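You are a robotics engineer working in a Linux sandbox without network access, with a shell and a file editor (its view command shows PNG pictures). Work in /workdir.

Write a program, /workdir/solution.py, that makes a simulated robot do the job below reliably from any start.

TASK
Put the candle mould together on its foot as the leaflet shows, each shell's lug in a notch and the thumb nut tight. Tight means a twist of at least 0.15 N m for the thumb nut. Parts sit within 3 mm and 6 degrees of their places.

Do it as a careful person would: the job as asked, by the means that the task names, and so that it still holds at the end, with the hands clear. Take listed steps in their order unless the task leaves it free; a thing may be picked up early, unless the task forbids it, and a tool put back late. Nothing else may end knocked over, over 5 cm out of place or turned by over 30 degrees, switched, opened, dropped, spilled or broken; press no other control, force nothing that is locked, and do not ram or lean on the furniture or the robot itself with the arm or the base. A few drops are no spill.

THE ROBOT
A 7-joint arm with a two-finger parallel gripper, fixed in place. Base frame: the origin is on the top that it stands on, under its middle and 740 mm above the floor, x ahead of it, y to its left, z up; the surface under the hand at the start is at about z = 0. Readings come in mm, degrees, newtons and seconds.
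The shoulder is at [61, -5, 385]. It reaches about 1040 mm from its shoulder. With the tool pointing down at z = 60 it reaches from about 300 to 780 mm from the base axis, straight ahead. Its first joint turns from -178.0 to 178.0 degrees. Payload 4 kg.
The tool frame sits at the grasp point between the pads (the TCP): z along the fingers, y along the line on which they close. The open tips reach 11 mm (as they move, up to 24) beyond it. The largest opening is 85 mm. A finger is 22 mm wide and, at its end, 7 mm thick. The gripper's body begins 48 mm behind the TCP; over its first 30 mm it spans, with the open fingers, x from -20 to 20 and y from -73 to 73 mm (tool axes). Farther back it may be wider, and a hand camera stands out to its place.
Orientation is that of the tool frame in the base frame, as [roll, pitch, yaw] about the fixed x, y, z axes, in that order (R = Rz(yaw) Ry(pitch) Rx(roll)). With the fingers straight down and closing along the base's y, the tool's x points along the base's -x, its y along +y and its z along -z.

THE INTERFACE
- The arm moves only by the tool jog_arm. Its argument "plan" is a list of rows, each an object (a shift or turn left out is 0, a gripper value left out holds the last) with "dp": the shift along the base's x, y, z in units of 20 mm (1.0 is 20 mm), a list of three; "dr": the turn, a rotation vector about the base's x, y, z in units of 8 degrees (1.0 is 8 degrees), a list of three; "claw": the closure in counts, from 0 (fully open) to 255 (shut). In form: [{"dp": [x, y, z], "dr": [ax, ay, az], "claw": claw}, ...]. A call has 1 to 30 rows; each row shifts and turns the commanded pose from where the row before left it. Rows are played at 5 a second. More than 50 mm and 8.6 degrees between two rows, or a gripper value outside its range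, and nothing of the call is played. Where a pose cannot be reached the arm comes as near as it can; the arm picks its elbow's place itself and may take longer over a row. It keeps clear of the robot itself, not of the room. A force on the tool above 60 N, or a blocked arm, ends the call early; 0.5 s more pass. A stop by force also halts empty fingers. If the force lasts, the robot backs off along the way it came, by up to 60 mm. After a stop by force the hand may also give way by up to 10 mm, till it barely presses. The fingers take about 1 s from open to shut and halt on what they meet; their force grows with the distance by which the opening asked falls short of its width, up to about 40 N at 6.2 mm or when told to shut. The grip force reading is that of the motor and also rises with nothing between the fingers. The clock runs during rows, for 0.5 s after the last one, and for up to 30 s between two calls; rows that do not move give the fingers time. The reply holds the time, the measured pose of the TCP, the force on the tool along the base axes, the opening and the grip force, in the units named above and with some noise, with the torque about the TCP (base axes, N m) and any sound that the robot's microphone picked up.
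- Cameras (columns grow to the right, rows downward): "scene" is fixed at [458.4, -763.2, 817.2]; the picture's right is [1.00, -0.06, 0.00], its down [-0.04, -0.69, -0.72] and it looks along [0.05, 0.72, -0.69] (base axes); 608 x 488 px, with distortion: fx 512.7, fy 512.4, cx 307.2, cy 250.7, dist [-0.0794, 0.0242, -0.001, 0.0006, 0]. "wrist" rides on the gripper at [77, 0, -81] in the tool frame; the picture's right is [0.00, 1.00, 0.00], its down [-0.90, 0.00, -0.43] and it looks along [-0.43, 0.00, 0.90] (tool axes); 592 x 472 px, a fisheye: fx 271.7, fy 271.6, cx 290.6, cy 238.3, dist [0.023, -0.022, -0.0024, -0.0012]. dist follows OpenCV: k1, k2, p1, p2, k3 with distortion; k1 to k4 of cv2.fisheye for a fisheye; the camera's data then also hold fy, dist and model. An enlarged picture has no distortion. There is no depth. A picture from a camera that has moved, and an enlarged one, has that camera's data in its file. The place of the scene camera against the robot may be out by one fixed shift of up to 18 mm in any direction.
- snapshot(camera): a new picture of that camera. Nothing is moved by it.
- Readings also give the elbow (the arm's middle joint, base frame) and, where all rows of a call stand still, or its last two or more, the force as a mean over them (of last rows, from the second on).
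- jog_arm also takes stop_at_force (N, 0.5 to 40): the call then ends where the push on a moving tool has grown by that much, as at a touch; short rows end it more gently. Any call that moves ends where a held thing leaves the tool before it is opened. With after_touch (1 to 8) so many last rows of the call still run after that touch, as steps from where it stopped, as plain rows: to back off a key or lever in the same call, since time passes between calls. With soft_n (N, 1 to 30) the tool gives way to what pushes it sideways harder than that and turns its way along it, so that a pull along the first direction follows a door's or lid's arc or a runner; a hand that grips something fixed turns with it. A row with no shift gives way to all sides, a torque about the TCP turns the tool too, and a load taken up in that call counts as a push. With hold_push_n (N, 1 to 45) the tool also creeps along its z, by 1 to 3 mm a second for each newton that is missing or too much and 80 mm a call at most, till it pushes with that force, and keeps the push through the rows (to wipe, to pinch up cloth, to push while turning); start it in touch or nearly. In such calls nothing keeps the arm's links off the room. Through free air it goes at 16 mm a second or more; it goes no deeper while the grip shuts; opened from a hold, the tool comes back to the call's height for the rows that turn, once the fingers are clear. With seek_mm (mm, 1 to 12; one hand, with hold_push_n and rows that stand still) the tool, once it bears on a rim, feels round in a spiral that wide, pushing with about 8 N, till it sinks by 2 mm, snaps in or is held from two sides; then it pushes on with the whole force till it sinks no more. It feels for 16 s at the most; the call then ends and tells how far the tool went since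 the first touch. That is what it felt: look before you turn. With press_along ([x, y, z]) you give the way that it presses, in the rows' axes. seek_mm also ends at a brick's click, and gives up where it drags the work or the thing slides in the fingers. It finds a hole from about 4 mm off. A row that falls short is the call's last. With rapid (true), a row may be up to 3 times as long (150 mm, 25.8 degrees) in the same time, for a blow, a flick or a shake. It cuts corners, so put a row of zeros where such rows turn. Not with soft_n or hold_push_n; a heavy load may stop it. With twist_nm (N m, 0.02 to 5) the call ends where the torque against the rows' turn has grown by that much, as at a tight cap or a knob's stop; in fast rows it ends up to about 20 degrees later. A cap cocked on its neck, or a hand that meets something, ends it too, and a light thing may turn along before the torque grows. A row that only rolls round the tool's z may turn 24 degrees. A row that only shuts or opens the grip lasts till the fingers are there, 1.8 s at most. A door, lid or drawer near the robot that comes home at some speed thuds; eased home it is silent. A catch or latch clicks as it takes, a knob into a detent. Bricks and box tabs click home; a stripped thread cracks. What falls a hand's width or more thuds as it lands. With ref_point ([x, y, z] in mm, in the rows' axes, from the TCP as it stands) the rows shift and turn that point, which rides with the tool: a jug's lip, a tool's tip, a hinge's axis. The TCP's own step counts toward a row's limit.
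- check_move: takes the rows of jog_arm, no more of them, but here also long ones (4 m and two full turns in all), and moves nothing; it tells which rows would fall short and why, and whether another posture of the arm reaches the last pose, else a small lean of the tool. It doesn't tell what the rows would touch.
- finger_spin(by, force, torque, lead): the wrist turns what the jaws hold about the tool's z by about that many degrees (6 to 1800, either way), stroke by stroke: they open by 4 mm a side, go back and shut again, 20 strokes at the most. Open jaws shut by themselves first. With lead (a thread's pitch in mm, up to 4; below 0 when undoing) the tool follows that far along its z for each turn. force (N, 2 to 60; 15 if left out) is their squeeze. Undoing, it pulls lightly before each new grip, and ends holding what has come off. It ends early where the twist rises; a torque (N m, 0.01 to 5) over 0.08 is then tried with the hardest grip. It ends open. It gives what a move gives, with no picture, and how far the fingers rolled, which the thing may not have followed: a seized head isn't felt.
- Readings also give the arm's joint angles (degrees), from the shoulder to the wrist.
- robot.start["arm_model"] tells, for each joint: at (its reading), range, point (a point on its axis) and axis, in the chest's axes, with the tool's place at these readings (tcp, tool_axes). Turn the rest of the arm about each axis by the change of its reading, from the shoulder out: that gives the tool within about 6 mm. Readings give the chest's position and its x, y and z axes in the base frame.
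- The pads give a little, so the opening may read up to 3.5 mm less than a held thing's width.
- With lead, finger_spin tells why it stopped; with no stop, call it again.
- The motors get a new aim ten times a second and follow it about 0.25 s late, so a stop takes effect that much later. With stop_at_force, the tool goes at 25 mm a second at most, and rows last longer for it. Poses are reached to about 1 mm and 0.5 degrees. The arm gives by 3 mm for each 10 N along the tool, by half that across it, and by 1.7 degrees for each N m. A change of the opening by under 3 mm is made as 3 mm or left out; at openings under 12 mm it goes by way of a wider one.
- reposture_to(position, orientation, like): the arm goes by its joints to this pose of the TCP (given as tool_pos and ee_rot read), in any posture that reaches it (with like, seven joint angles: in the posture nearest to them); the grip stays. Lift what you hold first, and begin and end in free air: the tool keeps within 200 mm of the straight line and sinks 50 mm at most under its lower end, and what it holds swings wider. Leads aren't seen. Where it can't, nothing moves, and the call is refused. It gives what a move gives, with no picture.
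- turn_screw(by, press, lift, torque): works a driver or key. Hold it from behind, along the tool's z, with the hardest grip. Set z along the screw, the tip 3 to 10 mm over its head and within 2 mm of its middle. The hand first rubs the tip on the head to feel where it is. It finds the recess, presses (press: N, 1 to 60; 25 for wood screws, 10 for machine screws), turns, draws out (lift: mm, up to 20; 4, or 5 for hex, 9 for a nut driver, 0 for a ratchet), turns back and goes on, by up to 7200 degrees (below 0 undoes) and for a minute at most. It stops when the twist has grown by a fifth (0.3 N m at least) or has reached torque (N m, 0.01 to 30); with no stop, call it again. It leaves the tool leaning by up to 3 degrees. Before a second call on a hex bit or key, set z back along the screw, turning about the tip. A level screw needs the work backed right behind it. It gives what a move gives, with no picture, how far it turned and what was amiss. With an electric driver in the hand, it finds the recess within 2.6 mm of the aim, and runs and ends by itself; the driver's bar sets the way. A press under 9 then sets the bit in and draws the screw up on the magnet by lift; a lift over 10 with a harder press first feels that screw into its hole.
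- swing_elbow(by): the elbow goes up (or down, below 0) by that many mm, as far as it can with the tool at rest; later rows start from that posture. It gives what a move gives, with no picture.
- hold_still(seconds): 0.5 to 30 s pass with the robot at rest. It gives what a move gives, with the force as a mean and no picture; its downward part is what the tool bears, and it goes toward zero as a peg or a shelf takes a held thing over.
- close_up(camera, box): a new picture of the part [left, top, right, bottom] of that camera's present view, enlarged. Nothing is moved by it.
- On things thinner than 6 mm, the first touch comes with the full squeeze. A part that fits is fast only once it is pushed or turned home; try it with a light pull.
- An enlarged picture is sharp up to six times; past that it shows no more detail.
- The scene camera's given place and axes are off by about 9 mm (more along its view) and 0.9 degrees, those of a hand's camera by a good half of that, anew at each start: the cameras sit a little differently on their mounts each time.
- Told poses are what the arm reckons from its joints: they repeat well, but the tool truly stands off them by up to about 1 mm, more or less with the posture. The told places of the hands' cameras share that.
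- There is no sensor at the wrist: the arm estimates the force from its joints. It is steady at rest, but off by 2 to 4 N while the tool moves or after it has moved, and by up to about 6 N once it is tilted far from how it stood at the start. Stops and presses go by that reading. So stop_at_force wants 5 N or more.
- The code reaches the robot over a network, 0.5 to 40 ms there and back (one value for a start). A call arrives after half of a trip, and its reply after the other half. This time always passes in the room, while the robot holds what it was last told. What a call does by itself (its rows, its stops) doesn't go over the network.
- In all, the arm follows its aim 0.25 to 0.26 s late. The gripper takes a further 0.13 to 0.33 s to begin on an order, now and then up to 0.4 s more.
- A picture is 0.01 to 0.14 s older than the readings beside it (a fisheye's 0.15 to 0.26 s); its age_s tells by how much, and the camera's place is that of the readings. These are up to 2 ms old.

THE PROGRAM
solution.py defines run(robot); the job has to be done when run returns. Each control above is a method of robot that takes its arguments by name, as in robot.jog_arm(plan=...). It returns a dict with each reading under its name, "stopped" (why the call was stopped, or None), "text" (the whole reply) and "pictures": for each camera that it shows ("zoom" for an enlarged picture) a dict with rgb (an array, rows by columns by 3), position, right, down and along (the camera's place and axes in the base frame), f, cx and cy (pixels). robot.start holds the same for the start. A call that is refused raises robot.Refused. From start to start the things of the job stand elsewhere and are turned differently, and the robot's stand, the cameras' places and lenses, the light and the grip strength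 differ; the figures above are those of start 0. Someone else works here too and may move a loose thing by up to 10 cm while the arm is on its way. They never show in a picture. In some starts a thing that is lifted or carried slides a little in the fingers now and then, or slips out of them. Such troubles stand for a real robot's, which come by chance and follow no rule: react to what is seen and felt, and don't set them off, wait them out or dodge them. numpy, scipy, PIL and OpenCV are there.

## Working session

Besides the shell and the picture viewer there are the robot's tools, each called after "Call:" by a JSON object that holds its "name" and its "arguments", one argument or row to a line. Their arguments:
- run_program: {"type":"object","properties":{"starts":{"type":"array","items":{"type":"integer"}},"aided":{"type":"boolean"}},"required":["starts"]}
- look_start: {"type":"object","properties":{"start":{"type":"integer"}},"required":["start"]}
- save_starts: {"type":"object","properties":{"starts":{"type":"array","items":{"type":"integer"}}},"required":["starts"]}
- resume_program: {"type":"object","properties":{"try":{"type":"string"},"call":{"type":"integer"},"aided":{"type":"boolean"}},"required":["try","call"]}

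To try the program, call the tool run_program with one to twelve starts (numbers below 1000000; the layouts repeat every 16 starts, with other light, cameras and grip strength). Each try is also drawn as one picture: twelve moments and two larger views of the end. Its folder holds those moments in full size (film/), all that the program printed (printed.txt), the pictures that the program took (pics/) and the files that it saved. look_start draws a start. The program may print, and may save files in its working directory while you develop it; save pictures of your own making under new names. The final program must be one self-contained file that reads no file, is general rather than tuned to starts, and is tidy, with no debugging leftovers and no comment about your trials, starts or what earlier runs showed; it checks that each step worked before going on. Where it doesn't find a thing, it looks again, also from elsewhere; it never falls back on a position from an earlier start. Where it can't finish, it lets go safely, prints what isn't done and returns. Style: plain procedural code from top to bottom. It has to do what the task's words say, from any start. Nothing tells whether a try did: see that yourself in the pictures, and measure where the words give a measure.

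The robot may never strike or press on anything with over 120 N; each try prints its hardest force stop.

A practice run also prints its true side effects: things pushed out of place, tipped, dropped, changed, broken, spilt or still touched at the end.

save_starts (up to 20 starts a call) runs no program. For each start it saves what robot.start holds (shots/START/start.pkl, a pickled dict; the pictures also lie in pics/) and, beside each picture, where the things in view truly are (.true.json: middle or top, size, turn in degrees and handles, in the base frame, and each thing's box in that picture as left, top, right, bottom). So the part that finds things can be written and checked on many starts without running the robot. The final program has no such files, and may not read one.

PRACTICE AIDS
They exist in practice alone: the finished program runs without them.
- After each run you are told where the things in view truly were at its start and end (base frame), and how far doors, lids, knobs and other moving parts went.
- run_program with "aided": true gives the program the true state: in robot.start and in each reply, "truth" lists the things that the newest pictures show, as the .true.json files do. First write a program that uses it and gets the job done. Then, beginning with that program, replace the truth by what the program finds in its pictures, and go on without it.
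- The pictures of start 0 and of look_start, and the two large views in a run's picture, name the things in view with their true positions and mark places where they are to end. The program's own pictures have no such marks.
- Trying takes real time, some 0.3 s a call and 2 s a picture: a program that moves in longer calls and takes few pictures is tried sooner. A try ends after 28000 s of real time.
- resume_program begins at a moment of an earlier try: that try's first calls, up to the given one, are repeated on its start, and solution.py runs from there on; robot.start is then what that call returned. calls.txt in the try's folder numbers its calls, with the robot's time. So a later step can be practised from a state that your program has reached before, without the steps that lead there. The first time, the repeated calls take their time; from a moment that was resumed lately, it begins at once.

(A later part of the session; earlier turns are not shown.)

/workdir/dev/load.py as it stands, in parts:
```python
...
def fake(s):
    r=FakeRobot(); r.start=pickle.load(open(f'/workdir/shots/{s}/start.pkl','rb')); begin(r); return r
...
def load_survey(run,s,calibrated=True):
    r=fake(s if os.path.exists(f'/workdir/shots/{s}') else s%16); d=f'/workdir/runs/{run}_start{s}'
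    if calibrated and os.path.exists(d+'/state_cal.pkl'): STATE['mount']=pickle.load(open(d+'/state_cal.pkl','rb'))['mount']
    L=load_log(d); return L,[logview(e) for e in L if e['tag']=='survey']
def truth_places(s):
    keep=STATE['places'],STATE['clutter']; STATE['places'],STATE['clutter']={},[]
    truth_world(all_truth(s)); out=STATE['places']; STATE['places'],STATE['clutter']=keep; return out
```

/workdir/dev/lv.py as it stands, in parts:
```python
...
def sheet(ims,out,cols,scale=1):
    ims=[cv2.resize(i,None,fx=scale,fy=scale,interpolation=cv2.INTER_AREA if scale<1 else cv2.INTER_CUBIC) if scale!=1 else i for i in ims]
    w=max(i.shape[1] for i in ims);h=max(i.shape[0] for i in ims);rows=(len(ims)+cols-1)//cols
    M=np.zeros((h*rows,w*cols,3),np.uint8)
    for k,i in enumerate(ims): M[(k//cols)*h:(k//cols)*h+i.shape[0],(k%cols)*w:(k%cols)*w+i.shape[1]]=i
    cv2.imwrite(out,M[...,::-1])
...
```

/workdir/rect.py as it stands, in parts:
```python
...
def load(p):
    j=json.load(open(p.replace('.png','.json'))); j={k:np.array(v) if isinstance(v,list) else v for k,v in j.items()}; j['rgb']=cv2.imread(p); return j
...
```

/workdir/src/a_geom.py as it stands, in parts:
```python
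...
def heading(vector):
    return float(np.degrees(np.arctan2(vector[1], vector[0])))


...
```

```bash
cd /workdir; cat src/g_motion.py src/h_plan.py
```

```text
# ---------------------------------------------------------------- moving

def call(name, **arguments):
    """Runs a control of the robot and keeps its readings."""
    reply = getattr(STATE["robot"], name)(**arguments)
    if "tool_pos" in reply:
        STATE["reading"] = reply
    return reply


def told_pose():
    pose = shift(*STATE["reading"]["tool_pos"])
    pose[:3, :3] = Rotation.from_euler("xyz", STATE["reading"]["ee_rot"], degrees=True).as_matrix()
    return pose


def hand_pose():
    """The tool's pose, brought into line with the pose that the last picture was given."""
    told = told_pose()
    return nudged(told, STATE["bias"], told[:3, 3])


def joints_now():
    return np.array(STATE["reading"]["joint angles"], float)


def opening():
    return float(STATE["reading"]["gripper_width"])


def rows_to(target, speed):
    here = hand_pose()
    way, turn = target[:3, 3] - here[:3, 3], turn_between(here, target)
    count = int(max(1, np.ceil(np.linalg.norm(way) * 5 / speed), np.ceil(np.linalg.norm(turn) / 5)))
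    count = min(count, 27)
    return [{"dp": (way / count / 20).tolist(), "dr": (turn / count / 8).tolist()}] * count


def move_to(target, speed=100.0, **guards):
    """A straight move; tells whether it ran to its end."""
    return not call("jog_arm", plan=rows_to(target, speed) + [{"dp": [0, 0, 0]}] * 2, **guards)["stopped"]


def settle_at(target, speed=60.0, within=0.15, **guards):
    """A straight move, repeated until the hand stands exactly at the target."""
    for _ in range(4):
        if not move_to(target, speed, **guards):
            return False
        here = hand_pose()
        if np.linalg.norm(here[:3, 3] - target[:3, 3]) < within and np.linalg.norm(turn_between(here, target)) < within:
            break
    return True


def set_opening(width):
    counts = np.interp(width, [0, 11.2, 25.3, 45.1, 65.1, 85], [255, 220, 180, 120, 60, 0])
    call("jog_arm", plan=[{"claw": int(round(counts))}, {"dp": [0, 0, 0]}])


def moving_points():
    """Points of the hand and of what it holds."""
    groups = list(hand_points(opening()))
    if STATE["held"]:
        name, place = STATE["held"]
        groups.append((carry(place, SHAPES[name]["edges"][::6, :3]), 0.0))
    return groups


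def way_is_clear(stops, obstacles, margin):
    """Whether the arm may go by its joints from stop to stop; the margin fades towards both ends."""
    path = np.vstack([np.linspace(a, b, 2 + int(np.abs(b - a).max() / 1.5)) for a, b in zip(stops, stops[1:])])
    poses = forward(path)[0]
    gaps = clearance(poses, moving_points(), obstacles, margin)
    from_ends = [np.linalg.norm(poses[:, :3, 3] - poses[k, :3, 3], axis=1) / 4 + min(gaps[k], 3) - 1 for k in (0, -1)]
    return ((gaps >= np.minimum(margin, np.minimum(*from_ends))).all()
            and arm_clearance(path, obstacles).min() > min(0, arm_clearance(path[:1], obstacles)[0]) - 5)


def raised(joints, height):
    """The posture with the tool's TCP brought up to at least that height, or as near as may be."""
    pose = forward(joints)[0]
    rise = max(height - pose[0, 2, 3], 0)
    out = joints[None]
    for _ in range(int(rise / 40) + 1):
        pose[0, 2, 3] += rise / (int(rise / 40) + 1)
        higher = follow(out, pose)
        out = higher if joint_room(higher)[0] > 0 else out - [0, 3, 0, 0, 0, 0, 0]
    return out[0]


def route_to(goal, obstacles):
    """Stops of a clear way in joint space from here to the goal posture, or None."""
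    start = joints_now()
    routes = [[start, goal]]
    for height in (200, 260, 330, 420):
        out, back = raised(start, height), raised(goal, height)
        routes += [[start, out, goal], [start, back, goal], [start, out, back, goal]]
    for lift, elbow in ((15, 95), (5, 70)):
        out, back = (np.r_[q[0], lift, q[2], elbow, q[4:]] for q in (raised(start, 300), raised(goal, 300)))
        routes.append([start, raised(start, 300), out, back, raised(goal, 300), goal])
    return next((route for route in routes if way_is_clear(route, obstacles, 25.0)), None)


def run_leg(start, end):
    """One leg by the joints, cut into pieces short enough to stay near a straight line."""
    poses = forward(np.linspace(start, end, 15))[0]
    places = poses[:, :3, 3]
    bulge = np.linalg.norm(places - np.linspace(places[0], places[-1], 15), axis=1).max()
    sag = min(places[0, 2], places[-1, 2]) - places[:, 2].min()
    span = np.abs(end - start).max()
    if span < 0.5:
        return True
    if bulge < 110 and sag < 30:
        try:
            angles = Rotation.from_matrix(poses[-1, :3, :3]).as_euler("xyz", degrees=True)
            reply = call("reposture_to", position=places[-1].tolist(), orientation=angles.tolist(), like=end.tolist())
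            return not reply["stopped"]
        except STATE["robot"].Refused as refusal:
            trace("refused", str(refusal), np.round(joints_now()), np.round(start), np.round(end))
            if span < 25:
                return False
    return run_leg(start, (start + end) / 2) and run_leg((start + end) / 2, end)


def travel(goal, obstacles):
    """Takes the arm through free air to a posture; tells whether it got there."""
    route = route_to(goal, obstacles)
    if route is None:
        trace("no route")
        return False
    if not all(run_leg(start, end) for start, end in zip(route, route[1:])):
        return False
    call("hold_still", seconds=0.5)
    return True


def strain(joints):
    """Low for plain postures far from the joints' ends and from a straight wrist."""
    return (np.abs(joints[..., 2]) / 30 + np.maximum(18 - joint_room(joints), 0) / 3
            + np.maximum(22 - np.abs(joints[..., 5]), 0) / 3)


def distance(joints, others):
    """What it costs to go from one posture to another."""
    return np.abs(joints - others).max(-1) / 90 + np.abs(joints - others).sum(-1) / 400


# ---------------------------------------------------------------- looking

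MOUNT = np.array([[0, -0.9026, -0.4305, 77], [1, 0, 0, 0], [0, -0.4305, 0.9026, -82], [0, 0, 0, 1]])
MOUNT[:3, :3] = Rotation.from_matrix(MOUNT[:3, :3]).as_matrix()


def as_view(picture):
    """A picture of the hand camera with the hand's pose and the fingers that stand in the way."""
    camera = shift(*picture["position"])
    axes = np.array([picture["right"], picture["down"], picture["along"]], float).T
    camera[:3, :3] = Rotation.from_matrix(axes).as_matrix()
    hand, told = camera @ inverse(MOUNT), told_pose()
    STATE["bias"] = np.r_[hand[:3, 3] - told[:3, 3], turn_between(told, hand)]
    view = dict(picture, hand=hand, width=opening())
    view["blockers"] = finger_blockers(hand, opening())
    if STATE["held"]:
        view["blockers"].append((SHAPES[STATE["held"][0]], hand @ STATE["held"][1]))
    keep_view(view)
    return view


def finger_blockers(hand, width):
    return [({"low": -half, "high": half, "plain": True}, hand @ place) for place, half in hand_boxes(width)[:12]]


def snapshot():
    return as_view(call("snapshot", camera="wrist")["pictures"]["wrist"])


def zoom_on(points, margin=0.0):
    """An enlarged picture that takes in these points with a margin in mm, or None if out of view."""
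    lens = STATE["lens"]
    local = carry(inverse(hand_pose() @ STATE["mount"]), np.atleast_2d(points))
    pixels = to_pixels(lens, local)
    middle = (pixels.min(0) + pixels.max(0)) / 2
    if not in_frame(lens, middle, 25):
        return None
    half = max(np.ptp(pixels, axis=0).max() / 2 + margin * lens["f"] / np.linalg.norm(local, axis=1).min(), 20)
    rows, columns = lens["rgb"].shape[:2]
    box = np.clip(np.r_[middle - half, middle + half], 0, [columns, rows] * 2)
    return as_view(call("close_up", camera="wrist", box=[int(v) for v in box])["pictures"]["zoom"])


def eye_poses(point, distances, slants, azimuths, aims=(0,)):
    """Hand poses whose camera looks at the point from those sides; aim turns the view off the point."""
    poses = [shift(*point) @ rot_z(azimuth) @ rot_y(slant) @ shift(z=distance) @ rot_z(90) @ rot_x(180 + aim)
             @ rot_z(180) @ inverse(STATE["mount"])
             for distance in distances for slant in slants for azimuth in azimuths for aim in aims]
    return np.array(poses)



def go_to_look(point, ranges, slants, azimuths, gap=12.0):
    """Takes the camera to the handiest of these places that is free; tells whether there was one."""
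    around = obstacles()
    hands = eye_poses(point, ranges, slants, azimuths, (0, 10, 20, -10, -20))
    hands = hands[clearance(hands, moving_points(), around, gap) >= gap]
    joints = postures(hands)[1] if len(hands) else np.zeros((0, 7))
    joints = joints[arm_clearance(joints, around) > 0] if len(joints) else joints
    for k in np.argsort(strain(joints) + distance(joints, joints_now()))[:4]:
        if travel(joints[k], around):
            return True
    return False


# ---------------------------------------------------------------- planning grasps

def bodies(name, pose):
    """A thing as simple obstacles."""
    margin = 0.3 if name in STATE["fitted"] else 3.0
    if name == "foot":
        return [block(pose, (-58, -58, 0), (58, 58, 13.6), 2, name), post(pose, 31, 0, SOCKET_TOP, 0.5, name),
                post(pose, 2.5, 0, ROD_TIP, 3, name)]
    if name == "wick bar":
        return [block(pose, (-36, -9, 0), (36, 9, 9), margin, name)]
    if name in PARTS:
        return [post(pose, *step, margin, name, SHAPES[name]["half"]) for step in PARTS[name]["hull"]]
    if name == "leaflet":
        return [block(pose @ shift(y=-96) @ rot_x(-28), (-210, -2, 0), (210, 4, 302), 12, name),
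                block(pose, (-210, -96, 0), (210, 96, 4), 4, name)]
    rims = [((-105, 95, 0), (105, 100, 9)), ((100, -100, 0), (105, 100, 9))]
    return [block(pose, (-105, -100, 0), (105, 100, 5), -0.5, "table")] + [
        block(pose @ rot_z(turn), *rim, 0.5, name) for rim in rims for turn in (0, 180)]


def obstacles(*left_out):
    found = own_stand() + [table_top(STATE["level"] - 0.5)] + STATE["clutter"]
    for name, pose in STATE["places"].items():
        if name not in left_out:
            found += bodies(name, pose)
    return found


def grasp_pose(height, tilt, width, turn=0.0, aside=0.0):
    """Tool pose in a part's frame with the part's axis crossing the pads at that height, 9 mm from their tips."""
    return shift(aside, 0, height) @ rot_z(turn) @ rot_y(tilt) @ DOWN @ shift(z=9 - tip_reach(width - 2))


def grasps(name):
    """Ways to hold a part; final marks those with which it may be fitted."""
    found = []

    def add(low, tilt, width, turn=0.0, aside=0.0, cost=0.0, final=True):
        height = low + 11 * abs(np.sin(np.radians(tilt))) + 9 * abs(np.cos(np.radians(tilt)))
        found.append({"tool": grasp_pose(height, tilt, width, turn, aside), "width": width, "final": final,
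                      "open": min(width + 16, 85), "cost": cost + abs(tilt) / 30 + 1.5 * (tilt < 0)})

    width = PARTS[name]["width"]
    for tilt in (0, 15, 30, 45, 58, 64, 70, -15, -30):
        if "shell" in name:
            for turn in (0, 180):
                add(88, tilt, width, turn, final=name == "first shell")
                if tilt == 0:
                    add(90, 0, width, turn, aside=13, cost=0.5)
        elif name == "wick bar":
            add(2, tilt, width)
            add(2, tilt, 72, 90, cost=2)
        else:
            low = {"plug": 11, "thumb nut": 4.5, "collar": 4}.get(name, 2.2)
            add(low, tilt, width, final=name != "thumb nut" or tilt == 0)
    return found


def twins(name, pose):
    """The poses in which the part looks the same as in this one."""
    step = 360 if "shell" in name else 180 if name == "wick bar" else 15
    return np.array([pose @ rot_z(angle) for angle in range(0, 360, step)])


def seat_poses(name):
    """The poses in which a part may end."""
    seat = STATE["places"]["foot"] @ shift(z=PARTS[name]["seat"])
    if name == "first shell":
        return np.array([seat, seat @ rot_z(180)])
    if name == "second shell":
        taken = STATE["places"]["first shell"][:3, 0] @ seat[:3, 0] > 0
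        return np.array([seat @ rot_z(180 if taken else 0)])
    return twins(name, seat)


def shifted(poses, offsets):
    poses = poses.copy()
    poses[..., :3, 3] += offsets
    return poses


def lifting_stops(hand, sideways):
    """Shifts that lead from a grasp on the table out into free air, upwards or first sideways."""
    back = -hand[:3, 2] * [1, 1, 0]
    rise = max(135 - hand[2, 3], 55)
    if sideways:
        return np.array([[0, 0, 0], [0, 0, 10], 90 * unit(back) + [0, 0, 22], 110 * unit(back) + [0, 0, rise]])
    return np.array([[0, 0, 0], [0, 0, 10], [0, 0, 28], 60 * back + [0, 0, rise]])


def fitting_stops(name, seat, hand):
    """Shifts from a part's seat: where it is let go, lined up, over the rod, and two from which to look."""
    part = PARTS[name]
    out = 4 * seat[:3, 0] if "shell" in name else np.zeros(3)
    above = ROD_TIP + 8 - part["seat"]
    stops = [[0, 0, 7.5 if name == "plug" else 0], out + [0, 0, part["entry"] - part["seat"]], out + [0, 0, above]]
    tip = carry(STATE["places"]["foot"], [0, 0, ROD_TIP])
    for side in (45, -45):
        look = tip - carry(hand, [35, side, 120])
        stops.append([look[0], look[1], max(look[2], above + 4)])
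    return np.array(stops, float)


def open_ways(hands, parts, stops, hand_groups, part_groups, around):
    """Postures in which the hand and the part can run through the stops.

    Gives for each the index of its pose, its joints at the last stop and its cost.
    """
    ground = [body for body in around if body["name"] == "table"]
    rest = [body for body in around if body["name"] != "table"]
    index = np.flatnonzero(clearance(shifted(hands, stops[:, 0]), hand_groups, ground, 1.0) >= 0)
    gaps = np.full(len(hands), 10.0)
    for leg in range(stops.shape[1] - 1):
        way = stops[:, leg + 1] - stops[:, leg]
        for share in np.linspace(0, 1, 2 + int(np.linalg.norm(way, axis=1).max() / 12))[min(leg, 1):]:
            offsets = (stops[:, leg] + share * way)[index]
            gaps[index] = np.minimum(gaps[index], clearance(shifted(hands[index], offsets), hand_groups, rest, 10.0))
            if part_groups and leg > 1:
                gaps[index] = np.minimum(gaps[index], 2 + clearance(shifted(parts[index], offsets), part_groups, rest))
            index = index[gaps[index] >= 0]
    if not len(index):
        return index, np.zeros((0, 7)), np.zeros(0)
    which, joints = postures(shifted(hands[index], stops[index, 0]))
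    index, cost = index[which], np.zeros(len(which))
    for leg in range(stops.shape[1]):
        if len(index):
            joints = follow(joints, shifted(hands[index], stops[index, leg]), 5)
            good = joint_room(joints) > 2
            good[good] = arm_clearance(joints[good], around) > 0
            index, joints, cost = index[good], joints[good], np.maximum(cost[good], strain(joints[good]))
    return index, joints, cost + (10 - gaps[index]) / 4


def picking_ways(name, poses, grasp):
    """Ways to take the part from, or set it down in, any of these poses."""
    hands = poses @ grasp["tool"]
    styles = [(k, sideways) for k, hand in enumerate(hands) for sideways in (False, True)
              if hand[2, 2] < 0.05 and (not sideways or hand[2, 2] > -0.8)]
    if not styles:
        return []
    index = np.array([k for k, _ in styles])
    stops = np.array([lifting_stops(hands[k], sideways) for k, sideways in styles])
    groups = hand_points(grasp["open"]) + hand_points(grasp["width"])[0:6:5]
    found = open_ways(hands[index], poses[index], stops, groups, [(SHAPES[name]["edges"][::8, :3], 0.0)], obstacles(name))
    return [{"part": poses[index[k]], "stops": stops[k], "joints": joints, "cost": cost + styles[k][1]}
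            for k, joints, cost in zip(*found)]


def fitting_ways(name, grasp):
    """Ways to bring the part to its seat on the foot."""
    seats = seat_poses(name)
    hands = seats @ grasp["tool"]
    stops = np.array([fitting_stops(name, seat, hand) for seat, hand in zip(seats, hands)])
    groups = hand_points(grasp["open"]) + hand_points(grasp["width"])[0:6:5]
    found = open_ways(hands, seats, stops, groups, [], obstacles(name))
    return [{"part": seats[k], "stops": stops[k], "joints": joints, "cost": cost} for k, joints, cost in zip(*found)]


def best_pair(picks, drops):
    """The cheapest pick and drop that go together, and their cost."""
    starts, ends = (np.array([way["joints"] for way in ways]) for ways in (picks, drops))
    cost = (np.array([way["cost"] for way in picks])[:, None] + np.array([way["cost"] for way in drops])
            + distance(starts, joints_now())[:, None] + distance(starts[:, None], ends[None]))
    first, second = np.unravel_index(cost.argmin(), cost.shape)
    return cost[first, second], picks[first], drops[second]


def direct_plan(name):
    """The best way to take a part and fit it with one grasp, or None."""
    best = None
    for grasp in sorted(grasps(name), key=lambda grasp: grasp["cost"]):
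        if not grasp["final"] or (best and best["cost"] < grasp["cost"] + 3):
            continue
        drops = fitting_ways(name, grasp)
        picks = picking_ways(name, twins(name, STATE["places"][name]), grasp) if drops else []
        if picks:
            cost, pick, drop = best_pair(picks, drops)
            if not best or cost + grasp["cost"] < best["cost"]:
                best = {"cost": cost + grasp["cost"], "grasp": grasp, "pick": pick, "drop": drop}
    return best
```

```bash
cd /workdir; cat src/i_see.py src/j_work.py; cat dev/hooks.py dev/e4.py dev/e5.py dev/load.py
```

```text
# ---------------------------------------------------------------- measuring

UPRIGHT = (6, 6, 1.5, 0.2, 0.2, 4)


def blockers_for(name):
    """The other parts near a part, which may hide some of it."""
    here = STATE["places"][name][:3, 3]
    held = STATE["held"][0] if STATE["held"] else None
    return [(SHAPES[other], pose) for other, pose in STATE["places"].items()
            if other not in (name, held) and other in SHAPES and np.linalg.norm(pose[:3, 3] - here) < 220]


def corners(name, pose):
    low, high = SHAPES[name]["low"], SHAPES[name]["high"]
    return carry(pose, np.stack(np.meshgrid(*zip(low, high)), -1).reshape(-1, 3))


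def zoom_on_foot(margin=8.0):
    marks = [[0, 0, ROD_TIP], [45, 0, 13], [-45, 0, 13], [0, 45, 13], [0, -45, 13]]
    return zoom_on(carry(STATE["places"]["foot"], marks), margin)


def move_foot(pose):
    """Notes a new pose for the foot, and so for all that is fitted on it."""
    change = pose @ inverse(STATE["places"]["foot"])
    for name in ["foot"] + STATE["fitted"]:
        STATE["places"][name] = change @ STATE["places"][name]


def foot_in_view(view, reach):
    """The foot's pose as this one view alone tells it, and how well it fits."""
    camera = camera_of(view)
    way = unit(carry(STATE["places"]["foot"], [0, 0, 40]) - camera[:3, 3])
    across = unit(np.cross(way, camera[:3, 1]))
    starts = best_shifts(SHAPES["foot"], STATE["places"]["foot"], [view], reach,
                         axes=np.c_[across, np.cross(way, across)], count=3)
    fits = [refine(SHAPES["foot"], start, [view], (15, 15, 15, 0.7, 0.7, 3), 3.0, finest=0.35) for start in starts]
    return max(fits, key=lambda fit: fit[1])


def align_mount(sights):
    """Sets the camera's mount and the foot's pose so that all sights of the foot agree."""
    marks = np.array([[0, 0, ROD_TIP], [0, 0, 90], [40, 0, 22], [-40, 0, 22], [0, 40, 22], [0, -40, 22]])
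    foot = STATE["places"]["foot"]

    def unpack(x):
        return MOUNT @ shift(*x[:3]) @ spin(x[3:6]), foot @ shift(*x[6:9]) @ rot_z(x[9])

    def misses(x):
        mount, pose = unpack(x)
        rays = [unit(carry(inverse(view["hand"] @ mount) @ pose, marks)) - unit(carry(seen, marks)) for view, seen in sights]
        return np.r_[np.ravel(rays) / 0.002, x[:3] / 6, x[3:6] / 0.6, (pose[2, 3] - 0.8) / 1.0]

    STATE["mount"], STATE["places"]["foot"] = unpack(least_squares(misses, np.zeros(10), loss="soft_l1").x)


def polish_mount(views):
    """Refines the camera's mount and the foot's pose together on the views' edges; gives the share met."""
    shape = SHAPES["foot"]
    for width in (1.0, 0.6, 0.4, 0.25):
        foot = STATE["places"]["foot"]
        match = gather(shape, foot, views, 2.5 * width, ())
        jacobian = np.c_[match["by_pose"], match["by_mount"]]
        step = solve_step(match, jacobian, (3, 3, 1, 0.01, 0.01, 2, 2, 2, 2, 0.3, 0.3, 0.3), [width] * 6)
        STATE["places"]["foot"] = nudged(foot, step[:6], carry(foot, shape["middle"]))
        STATE["mount"] = STATE["mount"] @ shift(*step[6:9]) @ spin(step[9:])
    return float(agreement(match, jacobian @ step, 0.25)[0].mean())


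def calibrate():
    """Looks at the foot from several sides, and so finds how the camera sits on the hand."""
    sights = []
    for span, slant, side in ((330, 15, 0), (300, 40, 90), (220, 50, 110), (210, 52, 180), (320, 45, 210),
                              (220, 45, 270), (230, 25, 340)):
        point = carry(STATE["places"]["foot"], [0, 0, 80])
        if not go_to_look(point, [span], [slant], heading(point) + side + np.arange(-40, 41, 10), 25):
            continue
        view = zoom_on_foot(25)
        pose, score = foot_in_view(view, 30 if len(sights) < 3 else 12)
        trace("calibration view", span, slant, side, score, pose[:3, 3])
        if score > 0.3:
            sights.append((view, inverse(camera_of(view)) @ pose))
            align_mount(sights)
    if len(sights) < 3:
        return False
    views = [view for view, _ in sights]
    score = polish_mount(views)
    foot = STATE["places"]["foot"]
    fits = [refine(SHAPES["foot"], foot @ rot_z(turn), views, (0.3, 0.3, 0.3, 0.01, 0.01, 1), 0.5) for turn in (0, 90)]
    STATE["places"]["foot"] = max(fits, key=lambda fit: fit[1])[0]
    STATE["level"] = STATE["places"]["foot"][2, 3]
    trace("calibrated", score, [f[1] for f in fits], STATE["mount"][:3, 3], turn_between(MOUNT, STATE["mount"]), STATE["places"]["foot"][:3, 3], heading(STATE["places"]["foot"][:3, 0]))
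    return score > 0.3


# ---------------------------------------------------------------- handling the parts

def look_in_hand():
    """Measures anew how the held part sits in the fingers; gives how well it fits the picture."""
    name, place = STATE["held"]
    view = zoom_on(corners(name, hand_pose() @ place), 4)
    view["blockers"].pop()
    hand = view["hand"]
    slack = (3, 0.7, 3, 0.7, 4, 2)
    pose, score = refine(SHAPES[name], hand @ place, [view], slack, 2.0, axes=hand[:3, :3], finest=0.2)
    change = inverse(hand) @ pose
    trace("in hand", name, score, carry(change, SHAPES[name]["middle"]) - carry(place, SHAPES[name]["middle"]), turn_between(place, change), "w", opening(), STATE["reading"]["grasp_force"])
    STATE["held"] = name, change
    return score


def take(name, plan):
    grasp, way = plan["grasp"], plan["pick"]
    STATE["places"][name] = way["part"]
    set_opening(grasp["open"])
    if not travel(way["joints"], obstacles()):
        return False
    views = []
    for stop in way["stops"][:1:-1]:
        if views and not move_to(shift(*stop) @ STATE["places"][name] @ grasp["tool"], 70):
            return False
        views.append(zoom_on(corners(name, STATE["places"][name]), 10))
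        pose, score = refine(SHAPES[name], STATE["places"][name], views, UPRIGHT, 3.0 if len(views) == 1 else 1.0, blockers_for(name))
        trace("part", name, score, pose[:3, 3], heading(pose[:3, 0]))
        STATE["places"][name] = pose
    hand = STATE["places"][name] @ grasp["tool"]
    settle_at(shift(*way["stops"][1]) @ hand, 25, 0.4, stop_at_force=10)
    settle_at(hand, 25, 0.4, stop_at_force=10)
    before = hand_pose()
    set_opening(0)
    trace("gripped", opening(), STATE["reading"]["grasp_force"], STATE["reading"]["wrist_force"])
    STATE["held"] = name, inverse(before) @ STATE["places"][name]
    for stop in way["stops"][2:]:
        move_to(shift(*stop) @ hand, 80)
    look_in_hand()
    return True


def hand_for(part):
    return part @ inverse(STATE["held"][1])


def line_up(name, plan):
    way = plan["drop"]
    seat_on_foot = inverse(STATE["places"]["foot"]) @ way["part"]
    if not travel(way["joints"], obstacles(name)):
        return None
    views = [zoom_on_foot()]
    move_to(shift(*way["stops"][-2] - way["stops"][-1]) @ hand_pose(), 100)
    views.append(zoom_on_foot())
    foot, score = refine(SHAPES["foot"], STATE["places"]["foot"], views, (3, 3, 1, 0.15, 0.15, 1), 1.5, blockers_for("foot"))
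    trace("foot", score, foot[:3, 3], heading(foot[:3, 0]), "tip", carry(foot, [0, 0, ROD_TIP]))
    move_foot(foot)
    seat = foot @ seat_on_foot
    move_to(hand_for(shift(*way["stops"][2]) @ seat), 80)
    if way["stops"][2][2] > way["stops"][1][2] + 5:
        move_to(hand_for(shift(*way["stops"][1]) @ seat), 25, stop_at_force=8)
    look_in_hand()
    return seat

import pickle as _pk, time as _tm
import sys as _sys, resource as _rs
_TR=_sys.stdout if 'OFFLINE' in globals() else open('trace.txt','w')
_LOG=[]; _T0=_tm.process_time()
def _r(x):
    if isinstance(x,(np.ndarray,float,np.floating)): return np.round(x,2).tolist()
    if isinstance(x,(list,tuple)): return [_r(y) for y in x]
    return x
def trace(*a):
    print('[%.0f c%d cpu%.0f]'%(STATE['reading']['time'],STATE.get('calls',0),_tm.process_time()-_T0),*[_r(x) for x in a],file=_TR,flush=True)
_call=call
def call(name,**k):
    r=_call(name,**k); STATE['calls']=STATE.get('calls',0)+1
    if r.get('stopped'): trace('STOPPED',name,r['stopped'])
    if 'sound' in r or 'heard' in r.get('text',''): trace('TEXT',[l for l in r['text'].split('\n') if 'sound' in l or 'heard' in l])
    return r
def keep_view(view):
    _log({'pic':{k:v for k,v in view.items() if k not in('blockers','slopes')},'tag':STATE.get('tag',''),'pos':STATE['reading']['tool_pos'],'rot':STATE['reading']['ee_rot'],'q':STATE['reading']['joint angles'],'mount':STATE['mount'].copy(),'t':STATE['reading']['time'],'places':dict(STATE['places']),'held':STATE['held'],'calls':STATE.get('calls',0)})
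def _log(e):
    with open('views.pkl','ab') as f: _pk.dump(e,f)
def save_log(): pass
def save_state(tag):
    _pk.dump({k:v for k,v in STATE.items() if k not in('robot','hand points','lens','reading')},open('state_%s.pkl'%tag,'wb')); trace('saved',tag)
def begin(robot):
    STATE.clear(); STATE.update(robot=robot,reading=robot.start,held=None,bias=np.zeros(6),mount=MOUNT.copy(),places={},fitted=[],clutter=[],level=0.0)
    if 'arm_model' in robot.start: STATE['lens']=robot.start['pictures']['wrist']; read_arm(robot.start)
def truth_pose(t): return shift(t['centre'][0],t['centre'][1],t['foot_top_z'][0])@rot_z(t['yaw'])
_NAMES={'mould foot':'foot','seal plug':'plug','wide blue band':'blue band','narrow yellow band':'yellow band','pouring collar':'collar','wick bar':'wick bar','thumb nut':'thumb nut','candle mould leaflet':'leaflet'}
def truth_world(truth):
    P=STATE['places']
    for t in truth:
        n=t['name']
        if 'size' not in t: STATE['clutter'].append(post(shift(*t['centre'][:2]),110,0,110,0,'shirt')); continue
        if n=='mould shell': P['second shell' if 'first shell' in P else 'first shell']=truth_pose(t)@shift(-15)
        elif 'tray' in n: P['tray 2' if 'tray 1' in P else 'tray 1']=truth_pose(t)
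        elif n in _NAMES: P[_NAMES[n]]=truth_pose(t)
        else: print('unknown',t)

def lower(seat,z,speed,force=7,off=0):
    ok=move_to(hand_for(seat@shift(off,0,z)),speed,stop_at_force=force)
    now=inverse(seat)@hand_pose()@STATE['held'][1]
    trace('lower',z,ok,now[:3,3],'F',STATE['reading']['wrist_force'],STATE['reading']['wrist_torque']); return ok
def check(name):
    v=zoom_on(corners(name,STATE['places'][name]),12)
    if v is None: return
    p,s=refine(SHAPES[name],STATE['places'][name],[v],(1,1,5,1,1,3),3,blockers_for(name))
    d=inverse(STATE['places']['foot'])@p; trace('CHECK',name,s,d[:3,3],'lean',lean(d),'yaw',heading(d[:3,0]))
def fit_part(name):
    STATE['tag']=name
    plan=direct_plan(name); trace('plan',name,plan['cost'],180-lean(plan['grasp']['tool']),plan['pick']['joints'],plan['drop']['joints'])
    take(name,plan); seat=line_up(name,plan); part=PARTS[name]; e=part['entry']-part['seat']; rel=plan['drop']['stops'][0][2]
    if 'shell' in name:
        settle_at(hand_for(seat@shift(1.5,0,e-3)),20); settle_at(hand_for(seat@shift(0.3,0,17)),20,stop_at_force=7)
        lower(seat,9,10,off=.2) and lower(seat,0,10,off=.1)
    elif name=='thumb nut':
        settle_at(hand_for(seat@shift(z=e-3)),20); save_state('nut'); lower(seat,7,4,5); zoom_on(corners(name,hand_pose()@STATE['held'][1]),14)
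        for k in range(8):
            r=call('finger_spin',by=1800 if k else 360,force=15,torque=0.25,lead=0.8); trace(r['text'])
            zoom_on(carry(STATE['places']['foot'],[0,0,150]),45)
            if 'twist' in r['text'] and k>1 and r['stopped']: break
        STATE['held']=None; move_to(shift(z=60)@hand_pose()); zoom_on_foot(); return
    else:
        settle_at(hand_for(seat@shift(z=e-3)),20)
        zs=[z for z in (e-15,e-35,e-70,rel+12) if z>=rel+12]
        for z in zs+[rel+3,rel]:
            if not lower(seat,z,10 if z>e-20 or z<rel+10 else 25): break
    zoom_on(corners(name,hand_pose()@STATE['held'][1]),14)
    set_opening(plan['grasp']['open']); STATE['held']=None; STATE['places'][name]=seat; STATE['fitted'].append(name)
    H=hand_pose(); move_to(shift(z=20)@H,40); check(name)
    if name=='plug':
        set_opening(16); tool=plan['grasp']['tool']; t=180-lean(tool)
        ok=move_to(seat@grasp_pose(26.65-12+11*np.sin(np.radians(t))+9*np.cos(np.radians(t)),t,18),8,stop_at_force=20)
        trace('push',ok,(inverse(seat)@hand_pose())[:3,3],STATE['reading']['wrist_force']); move_to(shift(z=20)@H,40); set_opening(plan['grasp']['open']); check(name)
    move_to(shift(z=plan['drop']['stops'][2][2]-rel)@H,80)
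    zoom_on_foot(); save_state(name.replace(' ','_'))
def run(robot):
    begin(robot); truth_world(robot.start['truth']); trace(list(STATE['places']))
    try:
        STATE['tag']='cal'; calibrate(); save_state('cal')
        for name in PARTS: fit_part(name)
    finally: save_log()

def survey_pictures():
    here=hand_pose()
    move_to(shift(z=max(390-here[2,3],0))@here,200)
    around=own_stand()+[table_top(300)]
    bearings=[75,38,1,-36,-73,-110]
    views=[]
    for b in bearings:
        hands=np.array([rot_z(b)@shift(470,0,390)@rot_z(s)@DOWN@shift(x=-77) for s in (90,-90)])
        q=postures(hands)[1]; q=q[arm_clearance(q,around)>0]
        k=np.argmin(strain(q)+distance(q,joints_now()))
        ok=travel(q[k],around); trace('survey',b,ok,joints_now())
        STATE['tag']='survey'; views.append(snapshot())
        STATE['tag']='half'
        for r0,r1,w in ((130,500,190),(470,900,270)):
            zoom_on(carry(rot_z(b),[[r0,0,0],[r1,0,0],[(r0+r1)/2,w,0],[(r0+r1)/2,-w,0]]),15)
def run(robot):
    begin(robot); truth_world(robot.start['truth']); trace(list(STATE['places']))
    _pk.dump(robot.start['truth'],open('truth.pkl','wb'))
    survey_pictures()
    STATE['tag']='fingers'; zoom_on(carry(hand_pose(),[[11,52,11],[11,-52,11],[-11,52,-30],[-11,-52,-30]]),5)
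    set_opening(30); zoom_on(carry(hand_pose(),[[11,24,24],[11,-24,24],[-11,24,-20],[-11,-24,-20]]),5); set_opening(85)
    if 'leaflet' in STATE['places'] and 'foot' in STATE['places']:
        STATE['tag']='cal'; calibrate(); save_state('cal')
OFFLINE=True
import glob as _g, json, time
for _f in sorted(_g.glob('/workdir/src/[a-z]_*.py'))+['/workdir/dev/hooks.py','/workdir/dev/vis.py']: exec(compile(open(_f).read(),_f,'exec'))
NOM=MOUNT
def trace(*a): print(*[_r(x) for x in a],flush=True)
def logview(e):
    v=toview(e); v['blockers']=finger_blockers(v['hand'],e['pic'].get('width',e.get('w',85)))
    if e.get('held'): v['blockers']=v['blockers']+[(SHAPES[e['held'][0]],v['hand']@e['held'][1])]
    return v
class FakeRobot: pass
def fake(s):
    r=FakeRobot(); r.start=pickle.load(open(f'/workdir/shots/{s}/start.pkl','rb')); begin(r); return r
def all_truth(s):
    out={}
    for k in range(s%16,64,16):
        for cam in('scene','wrist'):
            f=f'/workdir/shots/{k}/pics/000_{cam}.true.json'
            if os.path.exists(f):
                for t in json.load(open(f))['things']: out.setdefault((t['name'],round(t['centre'][0]/20),round(t['centre'][1]/20)),t)
    return list(out.values())
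def load_survey(run,s,calibrated=True):
    r=fake(s if os.path.exists(f'/workdir/shots/{s}') else s%16); d=f'/workdir/runs/{run}_start{s}'
    if calibrated and os.path.exists(d+'/state_cal.pkl'): STATE['mount']=pickle.load(open(d+'/state_cal.pkl','rb'))['mount']
    L=load_log(d); return L,[logview(e) for e in L if e['tag']=='survey']
def truth_places(s):
    keep=STATE['places'],STATE['clutter']; STATE['places'],STATE['clutter']={},[]
    truth_world(all_truth(s)); out=STATE['places']; STATE['places'],STATE['clutter']=keep; return out
```

```bash
cd /workdir; cat dev/vis.py dev/lv.py dev/p1.py; python3 - <<'E'
exec(open('dev/load.py').read())
for s in range(16):
    fake(s); P=truth_places(s)
    print(s,' '.join('%s(%d,%d,%d|%d)'%(n.replace(' ','')[:7],*p[:3,3],heading(p[:3,0])) for n,p in P.items()))
E
```

```text
import pickle,sys,os
sys.path.insert(0,'/workdir/dev')
from lv import sheet,load_log
NOM=np.eye(4); NOM[:3,3]=[77,0,-82]; NOM[:3,:3]=np.array([[0,1,0],[-0.9026,0,-0.4305],[-0.4305,0,0.9026]]).T
def toview(e,src='cam'):
    v=dict(e['pic']); C=np.eye(4); u,_,w=np.linalg.svd(np.array([v['right'],v['down'],v['along']]).T); C[:3,:3]=u@w; C[:3,3]=v['position']
    H=np.eye(4); H[:3,:3]=Rotation.from_euler('xyz',e['rot'],degrees=True).as_matrix(); H[:3,3]=e['pos']
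    v['hand']=C@inverse(NOM) if src=='cam' else H; v['tag']=e['tag']; return v
def overlay(view,items,blockers=(),rad=1):
    im=view['rgb'].copy(); cam=camera_of(view)
    for shape,pose in items:
        P,_=seen_edges(shape,pose,cam[:3,3],list(blockers)+view.get('blockers',[]))
        for u in to_pixels(view,carry(inverse(cam),P)):
            if abs(u).max()<5000: cv2.circle(im,(int(u[0]*16),int(u[1]*16)),int(rad*16),(0,255,0) if im[...,1].mean()<2*im[...,0].mean() else (255,0,255),-1,cv2.LINE_AA,4)
    return im
np.set_printoptions(suppress=True,precision=2,linewidth=170)
def geofit(build,par,free,poses,groups,mount_free=True,slack=(5,5,5,.01,.01,3),widths=(4,3,2,1.5,1,.7,.5,.3,.2,.15,.12),geo_from=3,verbose=True):
    "build(par)->shape ; groups: list of view lists, one pose each"
    par=dict(par); poses=list(poses)
    for it,w in enumerate(widths):
        sh=build(par); n=len(poses); rows=[]; ms=[]
        pert=[]
        for k in free:
            p2=dict(par); p2[k]+=1e-4; pert.append(build(p2))
        for gi,(pose,views) in enumerate(zip(poses,groups)):
            pivot=carry(pose,sh['middle'])
            for v in views:
                eye=camera_of(v)[:3,3]; loc=carry(inverse(pose),eye)
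                E=np.vstack([sh['edges']]+limbs(sh,loc)); D=[]
                for s2 in pert:
                    E2=np.vstack([s2['edges']]+limbs(s2,loc))
                    D.append((E2[:,:3]-E[:,:3])/1e-4 if len(E2)==len(E) else np.zeros((len(E),3)))
                D=np.array(D).reshape(len(pert),len(E),3); D[np.abs(D).max(2)>20]=0
                ok=~hidden(sh,E[:,:3]+.2*E[:,6:9],loc)
                for o,pl in v.get('blockers',[]): ok&=~hidden(o,carry(inverse(pl)@pose,E[:,:3]),carry(inverse(pl),eye),1.0)
                E=E[ok]; D=D[:,ok]
                m=edge_matches(v,carry(pose,E[:,:3]),E[:,3:6]@pose[:3,:3].T,max(2.5*w,.8),pivot)
                if m is None: continue
                kp=m.pop('keep'); J=np.zeros((kp.sum(),6*n+6+len(free))); J[:,6*gi:6*gi+6]=m['by_pose']; J[:,6*n:6*n+6]=m['by_mount']
                J[:,6*n+6:]=np.einsum('knj,nj->nk',D[:,kp]@pose[:3,:3].T,m['by_pose'][:,:3])
                rows.append(J); ms.append(m)
        M={k:np.concatenate([m[k] for m in ms]) for k in ms[0]}; J=np.vstack(rows)
        sl=list(slack)*n+([5]*3+[.6]*3 if mount_free else [1e-4]*6)+[1 if it>=geo_from else 1e-4]*len(free)
        st=solve_step(M,J,sl,[w]*6)
        for gi in range(n): poses[gi]=nudged(poses[gi],st[6*gi:6*gi+6],carry(poses[gi],sh['middle']))
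        STATE['mount']=STATE['mount']@shift(*st[6*n:6*n+3])@spin(st[6*n+3:6*n+6])
        for k,d in zip(free,st[6*n+6:]): par[k]+=d
        sc=agreement(M,J@st,.2)[0].mean()
    if verbose:
        D=inverse(NOM)@STATE['mount']
        print('score %.3f'%sc,'mount',STATE['mount'][:3,3],turn_between(np.eye(4),D),{k:round(float(par[k]),2) for k in free})
        for p in poses: print('  pose',p[:3,3],'yaw %.2f lean %.2f'%(heading(p[:3,0]),lean(p)))
    return par,poses
def ortho(v,z,rng,s,grid=50):
    X,Y=np.meshgrid(np.arange(rng[0],rng[1],1/s),np.arange(rng[3],rng[2],-1/s)); P=np.stack([X,Y,0*X+z],-1)
    u=to_pixels(v,carry(inverse(camera_of(v)),P)).astype('f4'); im=cv2.remap(v['rgb'],u[...,0],u[...,1],cv2.INTER_CUBIC)
    if grid:
        for a in range(int(np.ceil(rng[0]/grid))*grid,int(rng[1]),grid): x=int((a-rng[0])*s); im[::4,x]=(255,0,0); cv2.putText(im,str(a),(x-8,10),0,.33,(255,255,0))
        for a in range(int(np.floor(rng[2]/grid)+1)*grid,int(rng[3]),grid): x=int((rng[3]-a)*s); im[x,::4]=(255,0,0); cv2.putText(im,str(a),(0,x),0,.35,(255,255,0))
    return im
import pickle,sys,cv2,numpy as np
def sheet(ims,out,cols,scale=1):
    ims=[cv2.resize(i,None,fx=scale,fy=scale,interpolation=cv2.INTER_AREA if scale<1 else cv2.INTER_CUBIC) if scale!=1 else i for i in ims]
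    w=max(i.shape[1] for i in ims);h=max(i.shape[0] for i in ims);rows=(len(ims)+cols-1)//cols
    M=np.zeros((h*rows,w*cols,3),np.uint8)
    for k,i in enumerate(ims): M[(k//cols)*h:(k//cols)*h+i.shape[0],(k%cols)*w:(k%cols)*w+i.shape[1]]=i
    cv2.imwrite(out,M[...,::-1])
def load_log(path):
    import os,glob
    if os.path.isdir(path): path=(glob.glob(path+'/views.pkl')+glob.glob(path+'/log.pkl'))[0]
    out=[]
    with open(path,'rb') as f:
        while True:
            try: e=pickle.load(f)
            except EOFError: break
            out+=e if isinstance(e,list) else [e]
    return out
if __name__=='__main__':
    L=load_log(sys.argv[1]); tags=sys.argv[2].split(','); ims=[]
    for i,e in enumerate(L):
        if e['tag'] in tags or tags==['all'] or str(i) in tags:
            im=e['pic']['rgb'].copy(); cv2.putText(im,f"{i} {e['tag']}",(5,22),0,0.8,(255,0,255),2); ims.append(im)
    sheet(ims,'/workdir/pics/v.png',int(sys.argv[3]),float(sys.argv[4]) if len(sys.argv)>4 else 1)
exec(open('/workdir/dev/load.py').read())
for s in map(int,sys.argv[1:]):
    fake(s); truth_world(all_truth(s)); out=[]
    print('layout',s,[k for k in STATE['places'] if k not in PARTS],len(STATE['clutter']))
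    for n in PARTS:
        if n not in STATE['places']: print('  missing',n); continue
        t=time.time(); p=direct_plan(n)
        if p: print('  %-12s cost %.1f tilt %.0f w %.0f aside %.0f pick %.1f drop %.1f'%(n,p['cost'],180-lean(p['grasp']['tool']),p['grasp']['width'],p['grasp']['tool'][0,3],p['pick']['cost'],p['drop']['cost']),np.round(p['pick']['joints']).astype(int),np.round(p['drop']['joints']).astype(int),'%.1fs'%(time.time()-t))
        else: print('  %-12s NONE %.1fs'%(n,time.time()-t),STATE['places'][n][:3,3])
        STATE['places'][n]=p['drop']['part'] if p else seat_poses(n)[0]; STATE['fitted'].append(n)
0 foot(378,9,0|61) plug(368,202,0|-144) firstsh(243,325,0|169) seconds(183,105,5|-162) blueban(759,-311,0|-65) yellowb(626,-166,5|-45) collar(626,-307,5|-45) wickbar(555,-237,5|-45) thumbnu(324,247,0|138) tray1(626,-237,0|-45) leaflet(638,137,0|-46)
1 foot(350,-71,0|124) plug(478,171,5|-79) firstsh(393,97,5|28) seconds(690,166,0|35) blueban(152,-308,5|-135) yellowb(223,-237,5|-135) collar(81,-237,5|-135) wickbar(69,-363,0|-161) thumbnu(623,61,0|178) leaflet(551,-224,0|-134) tray1(489,134,0|-129) tray2(152,-237,0|-135)
2 foot(327,29,0|133) plug(585,232,5|-95) firstsh(445,61,0|-41) seconds(689,197,0|59) blueban(57,-351,0|-42) yellowb(318,-216,0|101) collar(163,-322,5|-91) wickbar(-2,-292,0|24) thumbnu(578,317,0|119) tray1(548,159,0|-135) leaflet(615,-163,0|-134)
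3 foot(322,211,0|153) plug(230,407,5|167) firstsh(130,331,0|-35) seconds(412,457,0|128) blueban(322,-159,5|-92) yellowb(326,-59,5|-92) collar(226,-247,0|-164) wickbar(226,-55,5|-92) thumbnu(345,550,-2|-100) leaflet(536,136,0|-90) tray1(289,433,0|-88)
4 foot(413,5,0|-52) plug(521,215,5|175) firstsh(611,234,5|-39) seconds(585,265,5|110) blueban(162,-258,5|-147) yellowb(159,-416,0|1) collar(27,-311,0|178) wickbar(86,-357,0|44) thumbnu(646,75,0|-148) tray1(564,190,0|-132) leaflet(474,-279,0|-143) tray2(176,-189,0|-147)
5 foot(288,-84,0|-142) plug(442,194,5|-135) firstsh(558,179,0|61) seconds(472,113,5|116) blueban(41,-345,5|-130) yellowb(235,-255,0|140) collar(11,-439,0|-11) wickbar(29,-204,5|-130) thumbnu(321,47,0|-175) leaflet(412,-293,0|-137) tray1(442,124,0|-135) tray2(35,-275,0|-130)
6 foot(328,-95,0|-117) plug(378,76,0|122) firstsh(674,133,0|23) seconds(597,15,0|-171) blueban(8,-365,0|-46) yellowb(187,-281,5|-135) collar(45,-280,5|-135) wickbar(116,-210,5|-135) thumbnu(549,262,0|-177) leaflet(493,-265,0|-132) tray1(116,-281,0|-135)
7 foot(280,188,0|35) plug(359,411,0|-17) firstsh(249,387,5|74) seconds(104,269,0|177) blueban(254,-297,0|-88) yellowb(355,-58,0|-77) collar(175,-210,5|-90) wickbar(175,-110,5|-90) thumbnu(161,487,5|-135) leaflet(495,120,0|-90) tray1(225,400,0|-90)
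8 foot(548,199,0|97) plug(684,283,5|-31) firstsh(611,326,5|12) seconds(788,236,0|-57) blueban(329,-131,5|-135) yellowb(400,-60,5|-135) collar(259,-201,0|180) wickbar(329,11,5|-135) thumbnu(737,328,5|-39) leaflet(683,-61,0|-131) tray1(725,336,0|-135)
9 foot(366,-87,0|-117) plug(635,65,0|-177) firstsh(511,198,5|-112) seconds(311,101,0|57) blueban(259,-223,0|33) yellowb(134,-351,5|126) collar(46,-272,5|-135) wickbar(36,-393,0|-88) thumbnu(635,201,0|-61) leaflet(508,-237,0|-141) tray1(117,-272,0|-135) tray2(513,124,0|-135)
10 foot(324,-77,0|-167) plug(580,132,5|-69) firstsh(542,-7,0|-40) seconds(487,33,0|-20) blueban(21,-388,0|143) yellowb(187,-272,5|-135) collar(105,-449,0|20) wickbar(-25,-337,0|46) thumbnu(512,182,5|-2) leaflet(442,-304,0|-126) tray1(117,-272,0|-135)
11 foot(312,-44,0|-31) plug(385,133,0|-168) firstsh(519,316,5|7) seconds(721,72,-13|118) blueban(117,-272,5|-135) yellowb(187,-202,5|-135) collar(10,-307,0|-24) wickbar(117,-131,5|-135) thumbnu(495,184,5|152) leaflet(499,-215,0|-133) tray1(538,226,0|-133)
12 foot(388,-42,0|48) plug(621,69,0|-71) firstsh(379,110,0|17) seconds(555,-28,0|79) blueban(255,-322,0|-100) yellowb(223,-237,5|-135) collar(19,-315,0|45) wickbar(152,-166,5|-135) thumbnu(449,75,0|-32) leaflet(556,-235,0|-135) tray1(532,215,0|-128) tray2(152,-237,0|-135)
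13 foot(365,-89,0|162) plug(519,192,5|-146) firstsh(497,-56,0|93) seconds(623,54,0|136) blueban(54,-416,0|39) yellowb(296,-257,0|-38) collar(117,-343,5|-63) wickbar(117,-202,5|-135) thumbnu(428,10,0|172) tray1(515,135,0|-125) leaflet(509,-271,0|-134) tray2(117,-272,0|-135)
14 foot(334,-38,0|127) plug(482,134,5|98) firstsh(696,192,0|34) seconds(370,135,0|148) blueban(121,-321,5|135) yellowb(336,-214,0|-87) collar(68,-254,5|-129) wickbar(225,-349,0|-168) thumbnu(588,86,5|178) tray1(549,130,0|-142) leaflet(560,-223,0|-134)
15 foot(441,-114,0|34) plug(148,174,5|-21) firstsh(355,97,0|58) seconds(255,179,5|-88) blueban(697,-237,5|-45) yellowb(740,-164,0|139) collar(735,-339,0|-13) wickbar(555,-237,5|-45) thumbnu(259,310,0|-118) leaflet(564,187,0|-38) tray1(230,159,0|-45) tray2(626,-237,0|-45)
```

```bash
cd /workdir; python3 - <<'E'
exec(open('dev/load.py').read())
for s in (0,5):
    L,V=load_survey('011',s)
    print([e['tag'] for e in L])
    ims=[v['rgb'] for v in V]
    sheet(ims,'pics/sv%d.png'%s,3)
E
```

```text
['survey', 'half', 'half', 'survey', 'half', 'half', 'survey', 'half', 'half', 'survey', 'half', 'half', 'survey', 'half', 'half', 'survey', 'half', 'half', 'fingers', 'fingers', 'cal', 'cal', 'cal', 'cal', 'cal', 'cal', 'cal']
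['survey', 'half', 'half', 'survey', 'half', 'half', 'survey', 'half', 'half', 'survey', 'half', 'half', 'survey', 'half', 'half', 'survey', 'half', 'half', 'fingers', 'fingers', 'cal', 'cal', 'cal', 'cal', 'cal', 'cal']
```

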